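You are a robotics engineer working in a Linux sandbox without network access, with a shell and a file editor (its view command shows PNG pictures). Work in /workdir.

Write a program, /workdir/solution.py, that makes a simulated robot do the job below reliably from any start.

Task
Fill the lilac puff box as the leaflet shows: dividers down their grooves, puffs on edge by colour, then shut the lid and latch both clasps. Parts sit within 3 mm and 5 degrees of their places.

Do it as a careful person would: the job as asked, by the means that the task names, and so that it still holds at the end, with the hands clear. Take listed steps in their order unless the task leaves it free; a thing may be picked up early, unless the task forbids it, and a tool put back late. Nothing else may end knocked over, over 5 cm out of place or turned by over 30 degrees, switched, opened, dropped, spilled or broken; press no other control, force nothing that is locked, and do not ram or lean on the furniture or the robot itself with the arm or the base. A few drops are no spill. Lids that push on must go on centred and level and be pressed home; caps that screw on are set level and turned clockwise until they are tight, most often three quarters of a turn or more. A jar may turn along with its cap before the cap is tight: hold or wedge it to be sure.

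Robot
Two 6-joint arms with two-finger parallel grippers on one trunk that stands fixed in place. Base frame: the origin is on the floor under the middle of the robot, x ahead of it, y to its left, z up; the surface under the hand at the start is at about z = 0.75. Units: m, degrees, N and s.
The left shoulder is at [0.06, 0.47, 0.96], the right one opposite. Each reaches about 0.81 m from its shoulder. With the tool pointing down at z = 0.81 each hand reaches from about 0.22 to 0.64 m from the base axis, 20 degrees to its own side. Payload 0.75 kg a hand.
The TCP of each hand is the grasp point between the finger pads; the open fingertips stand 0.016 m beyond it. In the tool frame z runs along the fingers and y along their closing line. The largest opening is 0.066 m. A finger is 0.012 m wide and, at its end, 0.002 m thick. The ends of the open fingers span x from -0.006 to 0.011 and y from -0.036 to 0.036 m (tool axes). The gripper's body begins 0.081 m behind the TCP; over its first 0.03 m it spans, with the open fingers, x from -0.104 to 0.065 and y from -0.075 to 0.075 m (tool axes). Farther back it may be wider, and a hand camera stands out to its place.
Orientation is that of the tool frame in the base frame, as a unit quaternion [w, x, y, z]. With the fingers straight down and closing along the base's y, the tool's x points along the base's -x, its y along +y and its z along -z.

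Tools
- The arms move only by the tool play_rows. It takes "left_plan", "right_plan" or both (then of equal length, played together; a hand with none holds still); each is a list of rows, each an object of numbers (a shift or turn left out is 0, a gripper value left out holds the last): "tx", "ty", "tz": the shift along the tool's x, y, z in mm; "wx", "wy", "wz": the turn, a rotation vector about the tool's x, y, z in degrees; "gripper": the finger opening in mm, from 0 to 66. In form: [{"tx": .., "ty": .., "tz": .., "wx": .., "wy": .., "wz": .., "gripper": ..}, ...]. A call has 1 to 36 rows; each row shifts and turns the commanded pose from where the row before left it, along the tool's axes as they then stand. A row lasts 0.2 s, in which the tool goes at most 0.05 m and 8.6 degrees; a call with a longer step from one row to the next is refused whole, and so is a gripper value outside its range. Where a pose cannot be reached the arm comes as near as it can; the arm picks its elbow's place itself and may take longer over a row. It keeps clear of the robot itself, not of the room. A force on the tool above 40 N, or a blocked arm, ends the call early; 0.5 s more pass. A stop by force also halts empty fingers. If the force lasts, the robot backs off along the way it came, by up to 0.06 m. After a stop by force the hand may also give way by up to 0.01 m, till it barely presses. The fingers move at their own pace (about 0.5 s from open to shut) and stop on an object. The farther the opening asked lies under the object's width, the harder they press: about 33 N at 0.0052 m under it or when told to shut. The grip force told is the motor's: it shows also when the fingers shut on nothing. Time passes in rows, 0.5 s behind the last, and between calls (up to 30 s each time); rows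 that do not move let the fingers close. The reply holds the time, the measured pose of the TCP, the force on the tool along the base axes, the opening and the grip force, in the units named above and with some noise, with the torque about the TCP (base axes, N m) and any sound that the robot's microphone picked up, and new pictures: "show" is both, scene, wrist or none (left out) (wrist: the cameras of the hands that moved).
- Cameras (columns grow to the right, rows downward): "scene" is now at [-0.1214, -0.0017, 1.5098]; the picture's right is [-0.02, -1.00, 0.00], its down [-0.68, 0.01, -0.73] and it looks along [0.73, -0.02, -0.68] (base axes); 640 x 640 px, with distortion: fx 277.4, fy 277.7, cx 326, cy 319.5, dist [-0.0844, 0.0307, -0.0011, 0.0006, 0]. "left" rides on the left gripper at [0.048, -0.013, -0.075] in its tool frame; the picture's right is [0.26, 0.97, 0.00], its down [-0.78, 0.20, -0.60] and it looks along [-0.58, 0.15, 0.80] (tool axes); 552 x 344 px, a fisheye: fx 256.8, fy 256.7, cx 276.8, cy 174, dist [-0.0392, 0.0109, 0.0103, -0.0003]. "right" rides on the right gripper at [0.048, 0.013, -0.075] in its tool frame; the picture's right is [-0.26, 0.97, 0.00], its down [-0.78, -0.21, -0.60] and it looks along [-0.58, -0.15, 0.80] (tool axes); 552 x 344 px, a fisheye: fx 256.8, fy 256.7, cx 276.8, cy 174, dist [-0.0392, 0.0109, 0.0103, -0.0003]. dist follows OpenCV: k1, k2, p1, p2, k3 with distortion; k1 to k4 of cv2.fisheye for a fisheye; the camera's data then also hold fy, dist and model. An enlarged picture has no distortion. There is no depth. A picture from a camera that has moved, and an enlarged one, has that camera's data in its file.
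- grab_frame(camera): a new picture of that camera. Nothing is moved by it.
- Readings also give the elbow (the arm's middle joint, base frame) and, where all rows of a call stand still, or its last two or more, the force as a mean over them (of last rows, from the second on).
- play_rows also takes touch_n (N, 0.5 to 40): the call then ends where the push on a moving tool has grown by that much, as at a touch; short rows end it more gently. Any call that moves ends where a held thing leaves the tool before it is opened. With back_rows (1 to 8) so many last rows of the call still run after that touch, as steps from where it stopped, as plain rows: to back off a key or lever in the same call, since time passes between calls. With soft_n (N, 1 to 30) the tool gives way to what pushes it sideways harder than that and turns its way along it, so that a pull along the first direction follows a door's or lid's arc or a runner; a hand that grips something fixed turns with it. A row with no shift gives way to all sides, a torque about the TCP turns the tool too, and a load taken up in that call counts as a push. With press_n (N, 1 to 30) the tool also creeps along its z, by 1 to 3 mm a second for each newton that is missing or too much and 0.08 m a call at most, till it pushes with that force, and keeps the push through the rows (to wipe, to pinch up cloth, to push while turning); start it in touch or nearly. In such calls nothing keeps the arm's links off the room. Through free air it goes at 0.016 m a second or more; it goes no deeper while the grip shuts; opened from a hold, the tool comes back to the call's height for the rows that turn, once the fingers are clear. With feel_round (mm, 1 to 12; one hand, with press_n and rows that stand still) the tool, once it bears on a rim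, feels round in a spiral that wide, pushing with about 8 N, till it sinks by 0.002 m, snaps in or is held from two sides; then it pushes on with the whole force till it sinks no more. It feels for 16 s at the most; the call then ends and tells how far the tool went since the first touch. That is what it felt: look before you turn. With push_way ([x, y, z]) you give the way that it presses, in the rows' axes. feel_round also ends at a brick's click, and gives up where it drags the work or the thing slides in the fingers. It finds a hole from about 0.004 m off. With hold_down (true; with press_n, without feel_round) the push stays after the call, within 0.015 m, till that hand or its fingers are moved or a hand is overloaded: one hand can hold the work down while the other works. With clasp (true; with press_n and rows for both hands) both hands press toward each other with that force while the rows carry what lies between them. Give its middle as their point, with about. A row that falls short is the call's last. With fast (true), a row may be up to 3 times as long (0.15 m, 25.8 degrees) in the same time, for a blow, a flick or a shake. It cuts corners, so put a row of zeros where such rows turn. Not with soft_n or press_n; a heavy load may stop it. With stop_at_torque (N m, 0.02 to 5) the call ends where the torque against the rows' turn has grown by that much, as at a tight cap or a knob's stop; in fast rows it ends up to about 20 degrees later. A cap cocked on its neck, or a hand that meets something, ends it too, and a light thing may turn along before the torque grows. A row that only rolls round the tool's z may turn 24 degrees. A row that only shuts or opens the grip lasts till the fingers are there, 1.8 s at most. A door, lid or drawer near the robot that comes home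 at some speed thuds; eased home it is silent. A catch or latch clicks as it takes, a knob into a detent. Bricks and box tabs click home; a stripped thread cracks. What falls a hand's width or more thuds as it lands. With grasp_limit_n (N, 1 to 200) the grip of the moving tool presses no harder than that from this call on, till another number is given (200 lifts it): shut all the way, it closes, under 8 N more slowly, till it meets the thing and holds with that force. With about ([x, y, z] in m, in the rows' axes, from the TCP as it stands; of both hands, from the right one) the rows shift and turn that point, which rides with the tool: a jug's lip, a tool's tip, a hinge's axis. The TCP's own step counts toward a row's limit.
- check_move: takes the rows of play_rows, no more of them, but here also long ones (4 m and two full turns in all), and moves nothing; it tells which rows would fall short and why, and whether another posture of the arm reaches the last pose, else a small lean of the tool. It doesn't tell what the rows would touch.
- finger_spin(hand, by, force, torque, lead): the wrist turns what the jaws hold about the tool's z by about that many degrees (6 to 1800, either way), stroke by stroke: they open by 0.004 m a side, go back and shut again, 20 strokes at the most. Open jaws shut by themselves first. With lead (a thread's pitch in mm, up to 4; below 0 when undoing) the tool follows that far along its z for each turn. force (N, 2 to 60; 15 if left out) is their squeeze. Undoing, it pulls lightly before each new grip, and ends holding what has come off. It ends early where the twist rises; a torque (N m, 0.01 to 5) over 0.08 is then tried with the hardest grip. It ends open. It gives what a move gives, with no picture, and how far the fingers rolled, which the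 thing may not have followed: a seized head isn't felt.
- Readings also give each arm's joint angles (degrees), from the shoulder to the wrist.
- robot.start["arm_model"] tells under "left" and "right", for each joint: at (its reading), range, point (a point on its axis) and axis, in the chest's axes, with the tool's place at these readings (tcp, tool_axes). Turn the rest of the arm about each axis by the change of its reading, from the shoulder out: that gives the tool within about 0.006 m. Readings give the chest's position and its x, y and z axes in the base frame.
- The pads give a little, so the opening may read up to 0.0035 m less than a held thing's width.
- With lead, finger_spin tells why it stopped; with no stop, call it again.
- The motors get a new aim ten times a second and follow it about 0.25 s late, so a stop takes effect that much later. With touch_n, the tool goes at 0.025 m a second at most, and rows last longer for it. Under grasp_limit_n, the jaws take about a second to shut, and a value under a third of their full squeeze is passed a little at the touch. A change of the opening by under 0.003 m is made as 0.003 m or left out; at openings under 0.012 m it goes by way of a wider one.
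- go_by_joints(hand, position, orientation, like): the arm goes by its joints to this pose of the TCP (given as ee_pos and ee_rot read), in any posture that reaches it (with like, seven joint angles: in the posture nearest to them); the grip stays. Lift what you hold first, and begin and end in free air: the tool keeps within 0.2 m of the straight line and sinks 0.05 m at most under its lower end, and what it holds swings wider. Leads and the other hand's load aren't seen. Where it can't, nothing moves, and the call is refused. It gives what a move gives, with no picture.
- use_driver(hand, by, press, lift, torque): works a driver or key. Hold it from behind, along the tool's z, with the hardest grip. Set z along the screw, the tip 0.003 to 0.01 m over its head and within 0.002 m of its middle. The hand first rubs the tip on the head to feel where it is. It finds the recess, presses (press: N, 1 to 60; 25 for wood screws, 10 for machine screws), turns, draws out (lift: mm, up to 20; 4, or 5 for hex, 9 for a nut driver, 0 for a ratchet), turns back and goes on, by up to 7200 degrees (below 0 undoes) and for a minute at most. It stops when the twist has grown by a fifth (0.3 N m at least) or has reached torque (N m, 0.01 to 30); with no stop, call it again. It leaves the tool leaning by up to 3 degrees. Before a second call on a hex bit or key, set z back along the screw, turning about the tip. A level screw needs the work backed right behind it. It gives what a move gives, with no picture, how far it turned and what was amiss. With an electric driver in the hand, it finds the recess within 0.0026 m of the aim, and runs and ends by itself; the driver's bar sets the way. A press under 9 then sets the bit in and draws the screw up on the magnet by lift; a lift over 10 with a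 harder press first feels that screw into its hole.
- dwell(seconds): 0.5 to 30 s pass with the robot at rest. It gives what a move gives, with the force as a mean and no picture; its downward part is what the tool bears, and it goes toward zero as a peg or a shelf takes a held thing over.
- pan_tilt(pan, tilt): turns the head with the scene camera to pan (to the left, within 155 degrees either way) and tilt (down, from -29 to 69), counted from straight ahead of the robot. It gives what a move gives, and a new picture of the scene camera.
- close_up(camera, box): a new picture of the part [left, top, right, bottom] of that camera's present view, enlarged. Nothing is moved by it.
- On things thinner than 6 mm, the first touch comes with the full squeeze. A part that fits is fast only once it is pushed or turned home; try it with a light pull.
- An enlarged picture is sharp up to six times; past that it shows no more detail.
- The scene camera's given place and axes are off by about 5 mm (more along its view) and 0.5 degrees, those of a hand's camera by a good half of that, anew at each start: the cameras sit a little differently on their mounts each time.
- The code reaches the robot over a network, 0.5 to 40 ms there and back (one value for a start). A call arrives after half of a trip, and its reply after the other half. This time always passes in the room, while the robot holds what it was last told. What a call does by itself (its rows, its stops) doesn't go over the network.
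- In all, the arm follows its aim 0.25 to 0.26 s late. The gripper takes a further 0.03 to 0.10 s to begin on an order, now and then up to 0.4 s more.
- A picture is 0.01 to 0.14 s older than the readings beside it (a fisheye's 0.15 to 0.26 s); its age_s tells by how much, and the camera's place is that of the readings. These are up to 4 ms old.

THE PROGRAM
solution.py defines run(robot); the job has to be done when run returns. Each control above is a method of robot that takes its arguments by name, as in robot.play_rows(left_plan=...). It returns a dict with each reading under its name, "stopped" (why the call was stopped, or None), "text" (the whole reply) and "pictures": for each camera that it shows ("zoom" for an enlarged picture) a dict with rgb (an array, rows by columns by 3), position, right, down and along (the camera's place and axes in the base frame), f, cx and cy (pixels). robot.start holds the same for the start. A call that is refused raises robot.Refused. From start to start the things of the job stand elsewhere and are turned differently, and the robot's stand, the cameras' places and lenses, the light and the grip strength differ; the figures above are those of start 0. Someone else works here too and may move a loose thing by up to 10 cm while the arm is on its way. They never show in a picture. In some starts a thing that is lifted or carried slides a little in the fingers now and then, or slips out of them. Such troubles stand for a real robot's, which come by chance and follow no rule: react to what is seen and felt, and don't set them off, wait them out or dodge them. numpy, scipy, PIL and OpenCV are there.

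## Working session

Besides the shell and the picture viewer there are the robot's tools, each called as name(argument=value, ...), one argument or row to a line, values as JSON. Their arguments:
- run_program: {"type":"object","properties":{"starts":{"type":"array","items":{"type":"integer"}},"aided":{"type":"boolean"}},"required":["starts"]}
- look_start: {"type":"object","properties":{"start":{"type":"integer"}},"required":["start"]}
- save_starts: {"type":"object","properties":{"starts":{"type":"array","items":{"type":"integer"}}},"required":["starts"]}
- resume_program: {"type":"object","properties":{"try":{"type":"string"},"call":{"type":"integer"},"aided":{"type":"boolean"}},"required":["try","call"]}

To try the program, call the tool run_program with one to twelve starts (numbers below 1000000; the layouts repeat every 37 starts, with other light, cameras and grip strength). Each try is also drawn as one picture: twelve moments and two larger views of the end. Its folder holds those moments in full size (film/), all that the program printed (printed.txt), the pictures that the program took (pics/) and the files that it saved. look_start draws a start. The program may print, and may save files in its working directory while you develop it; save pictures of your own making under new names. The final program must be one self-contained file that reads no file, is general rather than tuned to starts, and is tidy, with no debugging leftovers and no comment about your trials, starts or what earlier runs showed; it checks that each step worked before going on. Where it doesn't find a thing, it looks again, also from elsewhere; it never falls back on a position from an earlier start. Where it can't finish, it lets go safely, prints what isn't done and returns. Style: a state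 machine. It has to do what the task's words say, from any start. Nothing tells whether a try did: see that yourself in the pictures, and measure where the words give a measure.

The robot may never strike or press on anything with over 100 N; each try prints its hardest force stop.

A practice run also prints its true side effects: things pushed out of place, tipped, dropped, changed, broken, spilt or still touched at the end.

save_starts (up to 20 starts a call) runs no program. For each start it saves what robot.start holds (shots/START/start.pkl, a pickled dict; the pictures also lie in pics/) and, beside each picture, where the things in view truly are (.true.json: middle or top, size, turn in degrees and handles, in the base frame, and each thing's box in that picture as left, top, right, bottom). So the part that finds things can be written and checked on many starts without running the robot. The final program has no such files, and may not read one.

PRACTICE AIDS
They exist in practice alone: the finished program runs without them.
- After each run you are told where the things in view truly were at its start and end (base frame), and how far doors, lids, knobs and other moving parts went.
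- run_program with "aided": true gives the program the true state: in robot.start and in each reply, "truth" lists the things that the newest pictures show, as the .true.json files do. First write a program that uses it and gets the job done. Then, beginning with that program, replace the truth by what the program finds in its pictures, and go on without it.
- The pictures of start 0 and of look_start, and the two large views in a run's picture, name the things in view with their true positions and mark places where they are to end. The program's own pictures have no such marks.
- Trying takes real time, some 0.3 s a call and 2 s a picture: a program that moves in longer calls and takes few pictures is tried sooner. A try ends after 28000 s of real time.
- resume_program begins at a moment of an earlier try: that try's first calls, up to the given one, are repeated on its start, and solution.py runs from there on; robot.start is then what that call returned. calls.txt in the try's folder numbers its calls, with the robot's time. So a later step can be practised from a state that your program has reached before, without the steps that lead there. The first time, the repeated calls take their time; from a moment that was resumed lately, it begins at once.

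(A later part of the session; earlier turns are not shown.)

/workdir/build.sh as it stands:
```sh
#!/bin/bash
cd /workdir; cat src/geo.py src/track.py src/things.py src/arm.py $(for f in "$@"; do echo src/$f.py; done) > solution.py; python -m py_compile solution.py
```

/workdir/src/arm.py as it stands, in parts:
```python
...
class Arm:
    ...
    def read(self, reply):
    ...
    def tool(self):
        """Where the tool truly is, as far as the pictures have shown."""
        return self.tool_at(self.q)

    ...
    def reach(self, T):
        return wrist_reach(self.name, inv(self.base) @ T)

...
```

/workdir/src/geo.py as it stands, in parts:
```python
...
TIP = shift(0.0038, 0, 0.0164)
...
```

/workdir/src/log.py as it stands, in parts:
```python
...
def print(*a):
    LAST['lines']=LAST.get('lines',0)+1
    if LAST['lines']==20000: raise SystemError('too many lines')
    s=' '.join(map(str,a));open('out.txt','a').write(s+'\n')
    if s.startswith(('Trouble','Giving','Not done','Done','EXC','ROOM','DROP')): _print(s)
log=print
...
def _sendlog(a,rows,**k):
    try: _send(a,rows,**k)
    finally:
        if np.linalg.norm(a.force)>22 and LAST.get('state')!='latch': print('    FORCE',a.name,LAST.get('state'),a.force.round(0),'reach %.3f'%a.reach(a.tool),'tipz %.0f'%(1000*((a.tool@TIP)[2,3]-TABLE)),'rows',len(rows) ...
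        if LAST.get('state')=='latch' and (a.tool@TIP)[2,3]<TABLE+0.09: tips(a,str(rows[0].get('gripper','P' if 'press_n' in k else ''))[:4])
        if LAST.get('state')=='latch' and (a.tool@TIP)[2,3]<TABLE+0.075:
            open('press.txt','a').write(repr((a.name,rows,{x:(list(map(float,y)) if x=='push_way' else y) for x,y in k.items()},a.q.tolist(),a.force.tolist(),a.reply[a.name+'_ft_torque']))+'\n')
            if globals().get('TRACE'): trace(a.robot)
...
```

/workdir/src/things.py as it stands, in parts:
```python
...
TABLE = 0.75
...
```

```bash
cd /workdir && cp -r src old/src_054b && python - <<'E'
s=open('src/log.py').read()
old="    finally:\n        if LAST.get('state')=='latch' and (a.tool@TIP)[2,3]<TABLE+0.09"
new="    finally:\n        if np.linalg.norm(a.force)>22 and LAST.get('state')!='latch': print('    FORCE',a.name,LAST.get('state'),a.force.round(0),'reach %.3f'%a.reach(a.tool),'tipz %.0f'%(1000*((a.tool@TIP)[2,3]-TABLE)),'rows',len(rows),'grip' if any('gripper' in r for r in rows) else '',np.degrees(a.q).round(0))\n        if LAST.get('state')=='latch' and (a.tool@TIP)[2,3]<TABLE+0.09"
assert old in s
open('src/log.py','w').write(s.replace(old,new))
E
./build.sh job log && cat src/geo.py
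```

```text
"""Fills the lilac puff box as its leaflet shows, shuts its lid and latches its clasps.

The head camera finds the box, the dividers' rack and the puffs' tray. From there on, line models that are fitted
to the hands' pictures tell where the things, the held part and the hand itself are. Job is the state machine.
Lengths are in metres; a thing's frame has x away from the robot, y to its left and z up.
"""
from collections import Counter
from contextlib import suppress
from functools import cached_property
from itertools import product

import cv2
import numpy as np
from scipy.optimize import linear_sum_assignment
from scipy.spatial.transform import Rotation as Rot


# ---------------------------------------------------------------- rigid motions

def rot(axis, degrees):
    i, j = {'x': (1, 2), 'y': (2, 0), 'z': (0, 1)}[axis]
    R = np.eye(3)
    R[i, i] = R[j, j] = np.cos(np.radians(degrees))
    R[j, i] = np.sin(np.radians(degrees))
    R[i, j] = -R[j, i]
    return R


def pose(R=np.eye(3), p=(0, 0, 0)):
    T = np.eye(4)
    T[:3, :3] = R
    T[:3, 3] = p
    return T


def shift(x=0.0, y=0.0, z=0.0):
    return pose(p=(x, y, z))


def turn(axis, degrees):
    return pose(rot(axis, degrees))


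def inv(T):
    return pose(T[:3, :3].T, -T[:3, :3].T @ T[:3, 3])


def apply(T, points):
    return np.asarray(points, float) @ T[:3, :3].T + T[:3, 3]


def from_vec(v):
    """Pose from three shifts (m) and a rotation vector (rad)."""
    return pose(Rot.from_rotvec(v[3:6]).as_matrix(), v[:3])


def to_vec(T):
    return np.r_[T[:3, 3], Rot.from_matrix(T[:3, :3]).as_rotvec()]


def yaw_of(T):
    return float(np.degrees(np.arctan2(-T[0, 1], T[1, 1])))


def flat_pose(x, y, z, yaw):
    return pose(rot('z', yaw), (x, y, z))


def unit(v):
    v = np.asarray(v, float)
    return v / np.linalg.norm(v, axis=-1, keepdims=True)


def apart(A, B):
    """The level distance between two frames."""
    return float(np.linalg.norm((A - B)[:2, 3]))


def gap_to_block(points, half):
    """Signed distances of points from a block round the origin."""
    d = np.abs(points) - half
    return np.linalg.norm(np.maximum(d, 0), axis=-1) + np.minimum(d.max(-1), 0)


DOWN = pose(np.diag([-1.0, 1.0, -1.0]))


# ---------------------------------------------------------------- arm kinematics

SIDE = {'left': 1.0, 'right': -1.0}
UPPER_ARM = (0.05955, 0.3)
FOREARM = 0.3
HAND = 0.1998
JOINT_LOW = np.radians([-175, -104, 2, -175, -105, -175])
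JOINT_HIGH = np.radians([175, 70, 178, 175, 126, 175])
EASY_LOW = np.radians([-171, -100, 6, -110, 18, -171])
EASY_HIGH = np.radians([171, 66, 174, 110, 122, 171])
TIP = shift(0.0038, 0, 0.0164)
HAND_OUTLINE = np.array([(x, s * y, z) for x, y in ((0.025, 0.06), (-0.03, 0.06), (0.07, 0.02), (-0.104, 0.02))
                         for s in (-1, 1) for z in (-0.081, -0.111)])
FINGERS = np.array([(x, s * y, TIP[2, 3] - h) for h in 0.06 * np.linspace(0, 1, 8) ** 1.5
                    for x in np.linspace(-0.0012 - 0.354 * h, 0.0088 + 0.189 * h, 3)
                    for y in (0.097 * h + 1e-5, 0.459 * h + 0.0016) for s in (-1, 1)])


def hand_points(poses, openings):
    """Points on the fingers and on the body of a hand, for many poses and openings at once."""
    fingers = FINGERS + np.sign(FINGERS) * (0, 0.5, 0) * np.reshape(openings, (-1, 1, 1))
    points = np.concatenate([fingers, np.tile(HAND_OUTLINE, (len(fingers), 1, 1))], 1)
    return points @ poses[:, :3, :3].transpose(0, 2, 1) + poses[:, None, :3, 3]


def hands_apart(other, opening):
    """How near a hand with some opening comes to another one, at a pose in its frame."""
    hands = hand_points(np.array([np.eye(4), other]), (opening, 0.02))
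    return np.linalg.norm(hands[0][:, None] - hands[1], axis=2).min()


def shoulder(name):
    return np.array([0.06, 0.47 * SIDE[name], 0.96])


def forward(name, q):
    c, s = np.cos(q), np.sin(q)
    rz = lambda i: np.array([[c[i], -s[i], 0], [s[i], c[i], 0], [0, 0, 1]])
    ry = lambda i: np.array([[c[i], 0, s[i]], [0, 1, 0], [-s[i], 0, c[i]]])
    upper = rz(0) @ ry(1)
    fore = upper @ ry(2)
    tool = fore @ rz(3) @ ry(4) @ rz(5)
    p = shoulder(name) + upper @ [UPPER_ARM[0], 0, UPPER_ARM[1]] + FOREARM * fore[:, 2] + HAND * tool[:, 2]
    return pose(tool, p)


def wrist_reach(name, T):
    return float(np.linalg.norm(T[:3, 3] - HAND * T[:3, 2] - shoulder(name)))


def inverse(name, T):
    """Joint angles (elbow up, wrist bent down) for a tool pose, whatever their limits."""
    w = T[:3, 3] - HAND * T[:3, 2] - shoulder(name)
    upper, bend = np.hypot(*UPPER_ARM), np.arctan2(*UPPER_ARM)
    c = np.clip((w @ w - upper ** 2 - FOREARM ** 2) / (2 * upper * FOREARM), -1, 1)
    elbow = np.arccos(c)
    q = np.zeros(6)
    q[0] = np.arctan2(w[1], w[0])
    q[1] = np.arctan2(np.hypot(w[0], w[1]), w[2]) - np.arctan2(FOREARM * np.sin(elbow), upper + FOREARM * c) - bend
    q[2] = elbow + bend
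    M = (rot('z', np.degrees(q[0])) @ rot('y', np.degrees(q[1] + q[2]))).T @ T[:3, :3]
    q[3] = np.arctan2(M[1, 2], M[0, 2])
    q[4] = np.arccos(np.clip(M[2, 2], -1, 1))
    q[5] = np.arctan2(M[2, 1], -M[2, 0])
    return q


def strain_of(name, T):
    """How far a tool pose lies beyond an arm's easy reach, or too near the robot's own body."""
    q, hand = inverse(name, T), apply(T, HAND_OUTLINE)
    trunk = np.minimum(0.16 - hand[:, 0], 0.93 - hand[:, 2])
    turret = np.minimum(0.1 - np.linalg.norm(hand[:, :2] - shoulder(name)[:2], axis=1), 1.0 - hand[:, 2])
    joints = np.maximum(EASY_LOW - q, q - EASY_HIGH)
    return max(0.0, wrist_reach(name, T) - 0.588, trunk.max(), turret.max(), 0.1 * joints.max())


def hand_at(T, tilt=0.0):
    """The tool pose with the fingertips at a frame's origin, closing along its y, the wrist leaning toward its -x."""
    return T @ turn('y', -tilt) @ DOWN @ inv(TIP)


# ---------------------------------------------------------------- pictures

class View:
    """A picture with its camera model; T is the camera's pose as the robot reads it, box the box's pose in it."""

    def __init__(self, picture, cast=None):
        self.cast, self.likenesses, self.box = cast, {}, None
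        self.rgb = picture['rgb']
        self.h, self.w = self.rgb.shape[:2]
        axes = np.column_stack([picture[k] for k in ('right', 'down', 'along')])
        u, _, vt = np.linalg.svd(axes)
        self.T = pose(u @ vt, picture['position'])
        self.f = np.array([picture['f'], picture.get('fy', picture['f'])], float)
        self.c = np.array([picture['cx'], picture['cy']], float)
        self.model = picture.get('model')
        self.dist = np.array(picture.get('dist', ()), float)

    def distort(self, xy):
        r2 = np.sum(xy * xy, -1, keepdims=True)
        k = self.dist
        if self.model == 'fisheye':
            r = np.sqrt(r2) + 1e-12
            t = np.arctan(r)
            return xy / r * t * (1 + t * t * (k[0] + t * t * (k[1] + t * t * (k[2] + t * t * k[3]))))
        if self.model and len(k):
            x, y = xy[..., :1], xy[..., 1:]
            skew = np.concatenate([2 * k[2] * x * y + k[3] * (r2 + 2 * x * x),
                                   k[2] * (r2 + 2 * y * y) + 2 * k[3] * x * y], -1)
            return xy * (1 + r2 * (k[0] + r2 * (k[1] + r2 * k[4]))) + skew
        return xy

    def pixels(self, points):
        """Pixels of points that are given in the camera's own frame."""
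        points = np.asarray(points, float)
        return self.distort(points[..., :2] / np.maximum(points[..., 2:], 1e-3)) * self.f + self.c

    def project(self, points):
        return self.pixels(apply(inv(self.T), points))

    def rays(self, uv):
        """Directions of pixels in the camera's own frame."""
        want = (np.asarray(uv, float) - self.c) / self.f
        xy = want.copy()
        if self.model:
            for _ in range(30):
                gain = 1 + np.sum(xy * xy, -1, keepdims=True) if self.model == 'fisheye' else 1
                xy = xy + (want - self.distort(xy)) * np.sqrt(gain)
        return np.concatenate([xy, np.ones_like(xy[..., :1])], -1)

    @cached_property
    def smooth(self):
        return cv2.GaussianBlur(self.rgb.astype(np.float32), (0, 0), 0.7)

    @cached_property
    def white(self):
        """The colour of the pale table top."""
        rgb = self.smooth[::4, ::4].reshape(-1, 3) + 1
        cast = np.median(rgb[rgb.sum(1) >= np.percentile(rgb.sum(1), 70)], 0) if self.cast is None else self.cast
        top = (rgb / cast).max(1)
        pale = (rgb / cast).min(1) > 0.8 * top
        pale |= pale.sum() < 100
        table = rgb[pale & (top >= np.percentile(top[pale], 60))]
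        if self.cast is not None:
            return cast * np.median(table[:, 1]) / cast[1]
        blue = table[:, 2] / table[:, 1]
        return np.median(table[blue <= np.percentile(blue, 60)], 0)

    @cached_property
    def grey(self):
        """Brightness, with the table at 1."""
        return (self.smooth / self.white).max(2)

    @cached_property
    def hidden(self):
        """Where the black robot covers the picture."""
        rgb = self.smooth / self.white
        dark = (self.grey < 0.42) & (self.grey - rgb.min(2) < 0.2 * self.grey + 0.03)
        dark = cv2.morphologyEx(dark.astype(np.uint8), cv2.MORPH_OPEN, np.ones((5, 5), np.uint8))
        return cv2.dilate(dark, np.ones((5, 5), np.uint8)) > 0

    @cached_property
    def logs(self):
        return np.log(self.smooth / self.white + 0.025).astype(np.float32)

    @cached_property
    def darkness(self):
        return -self.logs.max(2)

    @cached_property
    def hue(self):
        """Logarithms of red and of blue over green, zero on the table."""
        return self.logs[..., [0, 2]] - self.logs[..., 1:2]

    @cached_property
    def tint(self):
        return np.where(self.hidden[..., None], np.float32('nan'), self.hue)

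    @cached_property
    def shade(self):
        shade = np.log(self.grey + 0.025).astype(np.float32)
        shade[self.hidden] = np.nan
        return shade

    @cached_property
    def tones(self):
        return np.dstack([3 * self.tint, self.shade])

    @cached_property
    def vivid(self):
        return np.linalg.norm(self.tint, axis=2).astype(np.float32)

    @cached_property
    def lilac(self):
        return np.ascontiguousarray(self.tint[..., 1])

    @cached_property
    def plastic(self):
        """The lilac tint, unknown on things of a strong colour."""
        strong = (np.linalg.norm(self.hue - np.float32([0.04, 0.1]), axis=2) > 0.27).astype(np.uint8)
        strong = cv2.dilate(cv2.morphologyEx(strong, cv2.MORPH_OPEN, np.ones((3, 3), np.uint8)), np.ones((5, 5), np.uint8))
        return np.where(strong > 0, np.float32('nan'), self.lilac)

    @cached_property
    def wood(self):
        return self.tint[..., 0] - self.tint[..., 1]
```

run_program(
  starts=[306],
  aided=true,
)

```text
start 306: the program ran to its end; ended at 1053 s after 738 calls; force stops 0; side effects: none; picture: runs/055_start306/film.png
truly, at the start (base frame, m): lilac puff box middle [0.471, -0.008, 0.779], turned -100.0 degrees; divider middle [0.43, 0.356, 0.785], turned -97.0 degrees; divider middle [0.426, 0.318, 0.785], turned -97.0 degrees; divider middle [0.421, 0.28, 0.785], turned -97.0 degrees; divider middle [0.417, 0.243, 0.785], turned -97.0 degrees; divider middle [0.412, 0.205, 0.785], turned -97.0 degrees; brown cushion puff middle [0.381, -0.271, 0.785], turned 10.0 degrees; brown cushion puff middle [0.487, -0.411, 0.785], turned 10.0 degrees; purple cushion puff middle [0.32, -0.388, 0.785], turned 10.0 degrees; purple cushion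 puff middle [0.469, -0.308, 0.785], turned 10.0 degrees; pink cushion puff middle [0.408, -0.425, 0.785], turned 10.0 degrees; pink cushion puff middle [0.302, -0.285, 0.785], turned 10.0 degrees; yellow cushion puff middle [0.39, -0.322, 0.785], turned 10.0 degrees; yellow cushion puff middle [0.478, -0.36, 0.785], turned 10.0 degrees; green cushion puff middle [0.311, -0.336, 0.785], turned 10.0 degrees; green cushion puff middle [0.399, -0.374, 0.785], turned 10.0 degrees
truly, at the end (base frame, m): lilac puff box middle [0.492, 0.003, 0.779], turned -104.0 degrees; divider middle [0.516, 0.088, 0.781], turned -104.0 degrees; divider middle [0.505, 0.046, 0.781], turned -104.0 degrees; divider middle [0.494, 0.003, 0.781], turned -104.0 degrees; divider middle [0.484, -0.04, 0.781], turned -104.0 degrees; divider middle [0.473, -0.082, 0.781], turned -104.0 degrees; brown cushion puff middle [0.516, 0.101, 0.781], turned -13.0 degrees; brown cushion puff middle [0.521, 0.117, 0.781], turned -14.0 degrees; purple cushion puff middle [0.507, 0.06, 0.781], turned -14.0 degrees; purple cushion puff middle [0.511, 0.075, 0.781], turned -14.0 degrees; pink cushion puff middle [0.501, 0.033, 0.781], turned -14.0 degrees; pink cushion puff middle [0.497, 0.016, 0.781], turned -14.0 degrees; yellow cushion puff middle [0.49, -0.009, 0.781], turned -14.0 degrees; yellow cushion puff middle [0.485, -0.026, 0.781], turned -14.0 degrees; green cushion puff middle [0.478, -0.053, 0.781], turned -15.0 degrees; green cushion puff middle [0.473, -0.069, 0.781], turned -15.0 degrees
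Done: the box is filled, shut and latched.
Done score: n 15 worst P9 3.1 P1 2.8 P0 2.3 yaw 1
```

```bash
cd /workdir && grep -n "FORCE" runs/055_start306/out.txt | head -20; grep -E "^TRUE|^TRACE|SEEN|CORRECT|^AT" runs/055_start306/out.txt
```

```text
AT left 1 [-0.5  0.9  6.9] [-0.2  0.7  0.3]
SEEN left 1 [-0.8  0.7  0. ] [-0.5 -0.   0.1]
AT left 0 [-1.1  1.   3.8] [ 0.4 -0.2 -0.3]
SEEN left 0 [-0.5  0.9  0. ] [ 0.9 -0.  -0.2]
SEEN left 1 [-1.1  1.   0. ] [0.4 0.  0.1]
AT left 3 [-0.6  1.   2.9] [-0.  -0.2 -0. ]
SEEN left 3 [0.1 1.5 0. ] [-0.9 -0.  -0.1]
AT left 2 [-0.4  1.1  6.4] [-1.  -0.2 -0. ]
SEEN left 2 [ 0.5 -0.1  0. ] [0.2 0.  0. ]
SEEN left 3 [-0.4  1.2  0. ] [-0.5 -0.  -0.4]
AT left 5 [-0.   0.6  7. ] [ 0.  -0.2 -0.2]
SEEN left 5 [1.6 1.3 0. ] [ 0.1  0.  -0.2]
CORRECT 5 [1.6 1.3 0. ] [ 0.1  0.  -0.2] False
AT left 5 [-0.5 -0.1  7.6] [0.1 0.1 0. ]
SEEN left 5 [0.4 0.  0. ] [-0.5 -0.  -0. ]
AT left 4 [-0.4  1.1  5.9] [-1.2  0.  -0.1]
SEEN left 4 [0.4 0.5 0. ] [ 0.2  0.  -0.1]
SEEN left 5 [0.3 0.2 0. ] [-0.1 -0.  -0.2]
AT right 6 [0.2 0.1 7. ] [ 0.1 -0.   0.2]
SEEN right 6 [ 0.  -1.6  0. ] [ 0.4 -0.   1.2]
CORRECT 6 [ 0.  -1.6  0. ] [ 0.4 -0.   1.2] False
AT right 6 [0.3 0.5 5.6] [0.2 0.2 0.2]
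SEEN right 6 [-0.5  0.8  0. ] [0.4 0.  0.6]
AT right 7 [-0.4 -0.5  7.9] [-0.2  0.2 -0. ]
SEEN right 6 [-0.5  1.2  0. ] [0.7 0.  0.9]
SEEN right 7 [-0.5  0.7  0. ] [-0. -0.  0.]
AT right 8 [ 0.5 -0.2  8.5] [0.1 0.1 0.1]
SEEN right 8 [ 0.  -0.2  0. ] [ 0.2 -0.  -0.2]
AT right 9 [-0.3 -0.3  8.1] [ 0.5 -0.  -0.1]
SEEN right 8 [-0.1 -0.1  0. ] [ 0.1  0.  -0.3]
SEEN right 9 [-1.2  0.2  0. ] [-0.3  0.  -0.7]
AT right 10 [ 0.5 -0.3  5.5] [-0.1 -0.4  0.1]
SEEN right 10 [0.2 0.5 0. ] [-0.5 -0.   0.1]
AT right 11 [0.  0.6 7.4] [ 0.  -0.3  0.1]
SEEN right 10 [ 0.2 -0.1  0. ] [0.3 0.  0.1]
SEEN right 11 [-0.8  0.9  0. ] [-0.3 -0.   0. ]
TRACE shut_lid box [458.   5. 779.] -10.8 tilt 0 div 0.4 puffs -1 -1 0 0 1 1 0 1 1 -1 mean 0.1
TRACE latch box [461.  -3. 779.] -14.4 tilt 0 div 0.4 puffs -0 -1 1 1 1 1 1 1 0 -0 mean 0.4
TRACE latch box [469. -11. 779.] -16.0 tilt 0 div 0.1 puffs -1 -1 0 0 1 0 0 0 -0 -0 mean 0.0
TRACE latch box [469. -11. 779.] -16.0 tilt 0 div 0.1 puffs -1 -1 0 0 1 0 0 0 -0 -0 mean 0.0
TRACE latch box [484.  -3. 779.] -14.8 tilt 0 div -0.2 puffs -2 -3 -1 -2 -1 -2 -2 -2 -2 -3 mean -2.0
TRACE latch box [492.   3. 779.] -14.1 tilt 0 div 0.2 puffs -2 -3 -1 -1 -1 -0 -1 -2 -2 -3 mean -1.6
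TRACE finish box [492.   3. 779.] -14.1 tilt 0 div 0.2 puffs -2 -3 -1 -1 -1 -0 -1 -2 -2 -3 mean -1.6
TRUE mean of dividers [0.23 0.58 0.  ]
TRUE D0 [ 0.4 -0.   0. ] 0 0
TRUE D1 [-0.   0.6  0. ] 0 0
TRUE D2 [-0.2  0.2  0. ] 0 0
TRUE D3 [0.5 0.1 0. ] 0 0
TRUE D4 [0.1 0.6 0. ] 0 0
TRUE P0 [-1.8 -1.5  0. ] 0 90
TRUE P1 [-2.8 -0.6  0. ] 1 90
TRUE P2 [-1.3 -0.6  0. ] 0 90
TRUE P3 [-1.5  1.4  0. ] 0 90
TRUE P4 [-0.8  0.2  0. ] 0 90
TRUE P5 [-0.5  0.3  0. ] 0 90
TRUE P6 [-1.2  0.8  0. ] 0 90
TRUE P7 [-1.9  0.7  0. ] 0 90
TRUE P8 [-2.1 -0.8  0. ] -1 90
TRUE P9 [-3.1  0.   0. ] -1 90
```

```bash
cd /workdir && sed -n '/STATE shut_lid/,$p' runs/055_start306/out.txt | grep -v "^TRUE" | cut -c1-190
```

```text
STATE shut_lid call 636 t 905 goal 11
TRACE shut_lid box [458.   5. 779.] -10.8 tilt 0 div 0.4 puffs -1 -1 0 0 1 1 0 1 1 -1 mean 0.1
LID left (58, -62, -80) 0.0
  160 l box ok W9 s 0.76 n 91 b 0.53 moved [-4.7  6.9  0.7] tip [ 35.   82.9 122.9] [  0.4 -11.9  -1.2]
  161 l box ok  s 0.64 n 72 b 0.55 moved [-2.8  1.7  0.8] tip [126.1 156.9  67. ] [-32.6 -52.7 -56.6]
  heard thud
STATE latch call 656 t 942 goal 11
TRACE latch box [461.  -3. 779.] -14.4 tilt 0 div 0.4 puffs -0 -1 1 1 1 1 1 1 0 -0 mean 0.4
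LATCH 0 left 10 1.0
  162 l box ok W3 s 0.86 n 174 b 0.59 moved [  7.2 -14.4  -3.3] tip [-53.3  86.8 129.7] [  6.3 -22.  -87.2]
    front 0.07351209785976395
     near [-66.4  77.9  75. ] far [-7.4 77.9 94.4] al 18.2 w 62.0 0.2 F [-9.3  4.6  1.4]
  163 l box ok  s 0.90 n 174 b 0.72 moved [-1.5  1.2  0. ] tip [-36.4  77.   84.3] [  6.3 -21.7 -90.5]
     near [-65.5  77.7  76.6] far [-6.6 77.5 95.9] al 18.2 w 62.0 0.0 F [10.3 -6.6 -2.7]
     near [-66.1  77.4  76.4] far [-7.2 77.4 95.6] al 18.1 w 62.0 0.0 F [10.4 -6.5 -2.9]
     near [-62.3  76.5  55.6] far [-3.2 76.5 74.6] al 17.8 w 62.1 0.5 F [-9.8  4.5  2.3]
    P near [-49.7  71.4  50.9] far [ 8.6 71.9 74.1] al 21.7 w 62.8 2.6 F [-4.4  1.9 17.6]
    59.0 near [-47.7  71.3  50.6] far [ 9.1 71.9 74.4] al 22.8 w 61.6 7.7 F [-4.4  3.  25.5]
  heard click
    55.9 near [-45.8  71.2  49.9] far [ 9.2 71.8 74.1] al 23.8 w 60.1 14.2 F [-2.5  1.3 25.5]
     near [-45.8  71.1  49.7] far [ 9.1 71.5 74.3] al 24.2 w 60.1 9.8 F [-1.5  2.  25.2]
     near [-45.6  71.   49.5] far [ 9.3 71.3 74.3] al 24.3 w 60.2 3.5 F [-1.5  1.3 25.4]
     near [-46.2  71.   50.1] far [ 9.2 71.2 74.4] al 23.7 w 60.5 3.7 F [-2.8  1.4 11.4]
     near [-48.7  72.7  51.5] far [ 6.6 72.6 74.4] al 22.5 w 59.9 2.7 F [-2.   1.8  6.1]
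     near [-51.4  74.6  53.1] far [ 4.1 74.6 74.7] al 21.2 w 59.5 1.2 F [-2.4  2.1  1.9]
     near [-52.7  76.7  55.8] far [-0.7 76.6 74.5] al 19.8 w 55.3 0.2 F [ 0.4 -0.5 -1.6]
     near [-58.3  77.   54.2] far [ 3.9 76.9 76.4] al 19.7 w 66.0 0.1 F [-0.4  0.  -2.4]
STATE latch call 676 t 970 goal 11
TRACE latch box [469. -11. 779.] -16.0 tilt 0 div 0.1 puffs -1 -1 0 0 1 0 0 0 -0 -0 mean 0.0
LATCH 0 left 10 1.0
  164 l box ok W3 s 0.86 n 174 b 0.62 moved [ 9.9 -5.2 -1.9] tip [-51.7  82.1 127.1] [  7.1 -22.1 -88.5]
    front 0.06248233834494739
STATE latch call 681 t 974 goal 11
TRACE latch box [469. -11. 779.] -16.0 tilt 0 div 0.1 puffs -1 -1 0 0 1 0 0 0 -0 -0 mean 0.0
LATCH 1 right 10 1.0
  165 r box ok W3 s 0.77 n 166 b 0.64 moved [ 3.9 -4.5 -1.7] tip [-47.9 -79.4 125.3] [ -5.9 -20.7  92.4]
    front 0.0748735124060513
     near [-66.1 -79.1  77.5] far [ -7.1 -78.8  96.5] al 17.9 w 62.0 0.1 F [0.  1.5 3.2]
  166 r box ok  s 0.75 n 156 b 0.61 moved [-1.5 -2.1 -0.1] tip [-36.3 -78.3  86.9] [ -6.2 -21.3  90.7]
     near [-61.6 -77.   55.5] far [ -2.6 -77.   74.8] al 18.0 w 62.1 0.7 F [-5.4 -9.6  3.4]
    P near [-53.7 -68.3  52.4] far [  5.3 -68.7  74.2] al 20.3 w 62.9 3.1 F [-4.1 -4.4 19. ]
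    59.0 near [-52.8 -67.8  51.7] far [  5.5 -68.5  74.2] al 21.1 w 62.5 10.3 F [-5.3 -6.9 26.9]
    55.9 near [-50.6 -65.5  52.3] far [  2.9 -66.1  74.2] al 22.3 w 57.8 7.0 F [-3.9 -3.3 23.1]
    52.9 near [-50.2 -65.   51.6] far [  1.7 -65.4  74.3] al 23.6 w 56.6 11.3 F [-4.7 -3.1 24.8]
    49.9 near [-49.7 -64.8  51.3] far [  0.2 -64.9  74.2] al 24.6 w 54.9 13.7 F [-4.2 -3.5 24.3]
    46.9 near [-47.6 -62.7  52.4] far [ -3.  -63.2  74.3] al 26.1 w 49.7 8.7 F [-3.6 -0.9 24.6]
    43.9 near [-47.  -62.7  52.2] far [ -4.2 -62.9  74. ] al 27.0 w 48.0 12.4 F [-4.6 -2.7 24.4]
     near [-47.1 -62.4  51.9] far [ -4.1 -62.8  74. ] al 27.2 w 48.4 10.0 F [-4.8 -5.3 24.2]
     near [-47.4 -62.4  51.5] far [ -3.8 -62.7  74. ] al 27.3 w 49.1 3.5 F [-4.8 -2.7 24.5]
     near [-48.  -62.9  51.7] far [ -4.  -62.8  74.1] al 27.0 w 49.4 4.4 F [-2.8 -0.8 12.3]
     near [-48.9 -65.4  53. ] far [ -5.2 -65.2  74.6] al 26.3 w 48.8 2.3 F [-1.2 -0.8  6.3]
     near [-49.5 -69.6  53.6] far [ -5.9 -69.3  74.5] al 25.5 w 48.4 1.0 F [-1.2 -0.4  0.5]
     near [-47.7 -74.2  55.9] far [ -7.3 -73.8  74.7] al 25.0 w 44.5 0.1 F [-0.3 -1.1 -3.5]
     near [-45.9 -75.1  64.3] far [ -5.5 -74.8  83. ] al 24.9 w 44.5 0.0 F [-1.1 -0.  -4.6]
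     near [-55.6 -74.9  61.5] far [  4.3 -74.4  89.2] al 24.8 w 66.0 0.0 F [-0.9 -0.2 -4.8]
STATE latch call 705 t 1011 goal 11
TRACE latch box [484.  -3. 779.] -14.8 tilt 0 div -0.2 puffs -2 -3 -1 -2 -1 -2 -2 -2 -2 -3 mean -2.0
LATCH 1 right 10 1.0
  167 r box ok W3 s 0.75 n 164 b 0.57 moved [12.4 12.4  1.5] tip [-50.7 -88.6 128. ] [ -6.8 -22.3  88.8]
    front 0.06566140394979104
     near [-65.4 -76.6  77.9] far [ -6.5 -76.6  97. ] al 18.0 w 62.0 0.0 F [-3.4 -5.3  1.3]
  168 r box ok  s 0.78 n 162 b 0.67 moved [-0.8 -1.5 -0.1] tip [-35.7 -75.6  86.8] [ -6.  -21.9  90.7]
     near [-66.9 -79.5  75.8] far [ -7.9 -79.3  94.8] al 17.8 w 62.0 0.1 F [ 4.8 11.  -3.1]
     near [-61.5 -76.9  55.8] far [ -2.5 -76.6  75.3] al 18.3 w 62.1 0.1 F [-3.1 -3.9  3.2]
    P near [-54.9 -68.4  52. ] far [  4.2 -68.7  74.2] al 20.6 w 63.1 3.1 F [-4.1 -4.4 20. ]
    59.0 near [-53.8 -67.2  51.2] far [  4.5 -67.9  74.2] al 21.6 w 62.7 10.2 F [-6.9 -9.8 30.3]
    55.9 near [-51.9 -66.2  50.9] far [  3.5 -67.   74.1] al 22.7 w 60.1 12.9 F [-6.  -8.1 27.1]
  heard click
    52.9 near [-50.  -65.6  50.9] far [  2.5 -66.3  74.4] al 24.1 w 57.5 13.3 F [-4.9 -5.7 28.2]
     near [-50.  -65.5  50.8] far [  2.6 -66.1  74.3] al 24.1 w 57.6 9.7 F [-5.1 -5.9 28.4]
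     near [-50.2 -65.4  50.6] far [  2.7 -66.   74.3] al 24.2 w 58.0 4.0 F [-5.8 -5.7 28.4]
     near [-50.7 -66.2  50.9] far [  2.5 -66.   74.6] al 24.1 w 58.2 4.3 F [-3.5 -4.1 17.3]
     near [-51.3 -67.2  51.8] far [  1.8 -66.7  74.7] al 23.4 w 57.8 2.3 F [-0.4  0.6  9. ]
     near [-53.3 -70.8  52.5] far [ -0.1 -70.3  74.6] al 22.6 w 57.6 2.3 F [-0.5 -0.   3.5]
     near [-52.7 -75.7  55.6] far [ -3.  -75.4  75.2] al 21.6 w 53.4 0.3 F [-2.2 -2.4 -0.9]
     near [-58.7 -75.5  53.2] far [  2.8 -75.4  77.1] al 21.2 w 66.0 0.1 F [-0.8 -0.3 -0.8]
STATE latch call 726 t 1040 goal 11
TRACE latch box [492.   3. 779.] -14.1 tilt 0 div 0.2 puffs -2 -3 -1 -1 -1 -0 -1 -2 -2 -3 mean -1.6
LATCH 1 right 10 1.0
  169 r box ok W3 s 0.76 n 167 b 0.65 moved [7.3 9.6 0.8] tip [-46.1 -87.  128.1] [ -6.7 -22.2  89.2]
    front 0.06207191695617825
STATE finish call 731 t 1045 goal 11
TRACE finish box [492.   3. 779.] -14.1 tilt 0 div 0.2 puffs -2 -3 -1 -1 -1 -0 -1 -2 -2 -3 mean -1.6
Done: the box is filled, shut and latched.
Done score: n 15 worst P9 3.1 P1 2.8 P0 2.3 yaw 1
END t 1053 box [494.2   3.8 750. ] [  0.    0.  -14.6]
```

```bash
cd /workdir && for f in runs/04[2-9]_*/out.txt runs/05*/out.txt; do if grep -q "TRACE finish" $f; then echo "$(dirname $f | cut -d/ -f2) $(grep '^TRACE' $f | sed -E 's/TRACE ([a-z_]+) box \[ *([-0-9]+)\. +([-0-9]+)\..*mean (.*)/\2,\3:\4/' | grep -v TRACE | uniq | tr '\n' ' ') $(grep 'Done score' $f | cut -d' ' -f6-7)"; fi; done | cut -c1-170
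```

```text
042_start11 356,65:0.4 356,76:0.0 358,77:0.0 365,82:-0.0  P2 2.3
042_start15 364,87:-0.0 364,78:0.5 373,70:-0.3 376,73:0.3  P0 2.0
042_start16 394,66:0.6 394,55:0.3 402,47:0.9 408,51:0.3  P6 1.4
042_start19 360,117:0.5 361,101:0.1 370,93:0.1 374,97:0.1  P8 1.6
042_start21 381,175:0.9 382,163:0.9 387,161:1.4 394,155:0.9  P0 2.5
042_start22 347,108:0.3 348,119:1.0 351,120:0.2 357,125:0.4  P7 2.0
042_start23  P1 459.9
042_start24 368,90:0.8 370,102:0.5 373,100:0.6 379,104:-0.1  P8 2.4
042_start29 384,119:0.7 378,132:-0.2 380,134:-0.3 387,141:-0.6  P1 3.3
042_start31 485,134:1.0 487,123:0.6 495,120:0.6 503,114:0.7 515,106:-0.8  P0 2.0
042_start32 322,175:0.9 326,164:1.4 333,161:1.1 338,166:0.4  P1 2.2
042_start4 340,109:-0.1 342,101:0.1 350,93:0.1 355,96:-0.3  P9 1.8
049_start202 430,81:0.1 433,70:0.2 443,64:-0.2 450,70:0.0  P3 1.9
049_start215 401,0:0.6 407,-13:0.1 418,-22:-0.9 428,-14:-1.4  P3 2.6
049_start227 457,122:0.6 463,111:0.4 470,109:0.9 475,112:0.6  P9 1.8
049_start23 415,43:1.5 412,30:0.3 421,23:1.3 427,22:0.8 434,23:0.3 440,27:-0.3  P7 2.1
049_start242 395,74:0.7 397,62:-0.2 404,57:0.6 410,63:0.2  P3 1.7
049_start25 506,152:0.4 510,144:0.7 523,138:-0.2 533,130:0.1  P7 1.5
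049_start282 414,47:0.8 414,37:0.7 422,32:0.1 425,33:-0.1  P4 1.6
049_start295 384,110:0.0 388,99:1.1 397,92:0.7 404,99:0.6  P9 2.7
049_start298 400,71:-0.0 401,63:0.6 409,55:0.7 418,62:-0.8  P6 2.4
049_start33 477,150:1.1 482,141:0.8 492,137:0.5 501,131:0.0  P3 2.3
049_start34 410,155:1.0 413,145:1.0 420,143:1.4 428,147:0.6  P1 1.6
049_start36 387,108:0.6 389,97:0.8 397,89:0.9 408,98:-1.1  P4 2.3
050_start12  P1 432.0
050_start15  P8 576.3
050_start2  P0 715.7
050_start3  D0 878.7
051_start16  P1 516.2
051_start17  P1 515.6
051_start5  P1 462.6
052_start0 382,55:10.8  P7 307.4
052_start13 303,57:15.3  P8 472.8
052_start19 357,119:0.9 357,108:0.3 368,99:0.6 372,103:0.4  P0 1.6
052_start21 382,182:0.1 384,169:0.8 393,166:1.2 401,158:0.3  P1 2.5
052_start24 367,92:0.8 370,78:0.5 381,69:-0.6 386,74:-0.2  P5 1.8
052_start7 390,-51:0.5 393,-62:0.3 400,-68:-0.2 404,-67:-0.6  P8 2.3
053_start0 383,44:0.7 386,33:0.4 394,29:-0.2 402,36:-0.4  P9 2.7
053_start10 457,3:-2.3  P7 332.8
053_start13 300,56:8.1  P1 486.9
053_start19 359,116:1.1 355,96:0.4 364,89:0.7 378,79:-1.1 381,81:-0.9  P0 2.6
053_start24 368,90:-32.8  P1 529.2
053_start7 394,-50:1.2 393,-64:1.0 401,-70:-0.0 404,-70:0.3  P8 2.1
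055_start306 458,5:0.1 461,-3:0.4 469,-11:0.0 484,-3:-2.0 492,3:-1.6  P9 3.1
```

```bash
cd /workdir && cat r60.sh r65.sh; cut -c1-200 src/r1.py; cat src/p10.py src/p11.py; tail -5 runs/055_start306/press.txt | cut -c1-400
```

```text
(python $1 $(seq 0 20) > v/a.txt 2>&1 & python $1 $(seq 21 41) > v/b.txt 2>&1; wait); cat v/a.txt v/b.txt | grep -v "err [0-9]*  s"; echo ok: $(cat v/a.txt v/b.txt | grep  "err [0-9]*  s" | awk '{printf "%s:%s ",$1,$5}')
(python $1 $(seq 0 20) > v/a.txt 2>&1 & python $1 $(seq 21 41) > v/b.txt 2>&1; wait); cat v/a.txt v/b.txt; cat v/a.txt v/b.txt | grep -c OK
TRACE=True
RESUME=(600, 'shut_lid', {'box': ('obj', 'Box', {'pose': ('nd', [[0.999139, -0.0415, 0.0, 0.413338], [0.0415, 0.999139, 0.0, -0.026932], [0.0, 0.0, 1.0, 0.75], [0.0, 0.0, 0.0, 1.0]]), 'home': ('nd', [

def probe(job):
    job.begin();out=[]
    for n in range(3):
        v=job.head_picture(n);out.append(dict(rgb=cv2.imencode('.png',v.rgb)[1],T=v.T,f=v.f,c=v.c))
    pickle.dump((out,job.robot.grab_frame(camera='scene')['truth']),open('survey.pkl','wb'))
def _score(r): pass

def truth_now(robot):
    t=robot.grab_frame(camera='scene').get('truth',[]);return t['things'] if isinstance(t,dict) else t
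def probe(job):
    job.begin();job.survey();job.fetch_divider();arm=job.arm;rack=job.rack
    spot=shift(-0.16)@rack.pose if rack.pose[0,3]>0.43 else shift(y=0.19)@rack.pose
    spot=pose(p=spot[:3,3]);arm.rise(CRUISE)
    arm.travel(spot@shift(z=0.1)@turn('x',25)@inv(arm.held));arm.glide(spot@shift(z=0.03)@turn('x',25)@inv(arm.held));arm.release(0.05);arm.rise(CRUISE)
    for n,(force,off,depth) in enumerate(((8,0.0,0.002),(8,0.025,0.002),(16,0.025,0.001))):
        job.park(arm,far=True)
        x=min((x for x in truth_now(job.robot) if x['name']=='divider'),key=lambda x:x['centre'][2]);print('Done lies',x['centre'],x['yaw'],x['tilt'],x['size'])
        P=flat_pose(*x['centre'][:2],TABLE,(x['yaw']+180)%180-90)
        job.approach(rack,lambda:hand_at(raised(rack.pose,0.16),10));arm.grip(0.066)
        at=lambda z:hand_at(P@shift(off,0,z))
        arm.travel(at(CRUISE));arm.glide(at(0.01),step=0.02);arm.settle(at(0.01),0.001);arm.glide(at(-depth),step=0.003);arm.settle(at(-depth),0.001,2)
        print('Done at',fmt(inv(P)@arm.tool@TIP@DOWN),arm.force)
        arm.send([{'gripper':0},STILL],grasp_limit_n=force);arm.wait(1.5);w=arm.width
        arm.glide(at(0.03),step=0.005);w2=arm.width;v=arm.picture();cv2.imwrite('e%d.jpg'%n,v.rgb[:,:,::-1])
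        arm.travel(at(0.2));arm.travel(at(0.2)@turn('y',-70));v=arm.picture();cv2.imwrite('f%d.jpg'%n,v.rgb[:,:,::-1])
        print('Done widths',w,w2,arm.width,arm.squeeze)
        arm.travel(at(0.2));arm.glide(at(0.004),step=0.02);arm.grip(0.066);arm.rise(CRUISE)
def _score(r): pass
('right', [{'tx': -1.2836951444266362, 'ty': -1.2273867571146364, 'tz': -2.417777600325368, 'wx': 0.0, 'wy': 0.0, 'wz': 0.0}, {'tx': -1.2836951444266362, 'ty': -1.2273867571146364, 'tz': -2.417777600325368, 'wx': 0.0, 'wy': 0.0, 'wz': 0.0}, {'tx': -1.2836951444266362, 'ty': -1.2273867571146364, 'tz': -2.417777600325368, 'wx': 0.0, 'wy': 0.0, 'wz': 0.0}, {'tx': -1.2836951444266362, 'ty': -1.2273867
('right', [{'tx': -1.254326509279917, 'ty': -1.2325731316909332, 'tz': -2.430520208340442, 'wx': 0.0, 'wy': 0.0, 'wz': 0.0}, {'tx': -1.254326509279917, 'ty': -1.2325731316909332, 'tz': -2.430520208340442, 'wx': 0.0, 'wy': 0.0, 'wz': 0.0}, {'tx': -1.254326509279917, 'ty': -1.2325731316909332, 'tz': -2.430520208340442, 'wx': 0.0, 'wy': 0.0, 'wz': 0.0}, {'tx': -1.254326509279917, 'ty': -1.23257313169
('right', [{'tx': -1.2104041234067648, 'ty': -1.2037135641469017, 'tz': -2.4669810525272924, 'wx': 0.0, 'wy': 0.0, 'wz': 0.0}, {'tx': -1.2104041234067648, 'ty': -1.2037135641469017, 'tz': -2.4669810525272924, 'wx': 0.0, 'wy': 0.0, 'wz': 0.0}, {'tx': -1.2104041234067648, 'ty': -1.2037135641469017, 'tz': -2.4669810525272924, 'wx': 0.0, 'wy': 0.0, 'wz': 0.0}, {'tx': -1.2104041234067648, 'ty': -1.2037
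('right', [{'tx': -1.1547821816244168, 'ty': -1.1654254444834202, 'tz': -2.5116252997518114, 'wx': 0.0, 'wy': 0.0, 'wz': 0.0}, {'tx': -1.1547821816244168, 'ty': -1.1654254444834202, 'tz': -2.5116252997518114, 'wx': 0.0, 'wy': 0.0, 'wz': 0.0}, {'tx': -1.1547821816244168, 'ty': -1.1654254444834202, 'tz': -2.5116252997518114, 'wx': 0.0, 'wy': 0.0, 'wz': 0.0}, {'tx': -1.1547821816244168, 'ty': -1.1654
('right', [{'tx': 0.0, 'ty': 0.0, 'tz': 0.0, 'wx': 0.0, 'wy': 0.0, 'wz': 0.0}, {'gripper': 66.0}], {'grasp_limit_n': 200}, [0.92085030743128, 0.6433458174415525, 1.4601183095494847, -0.39435569695694345, 0.7549563252066526, -0.12879614890973576], [-0.85, -0.06, -0.85], [-0.03, -0.02, -0.12])
```

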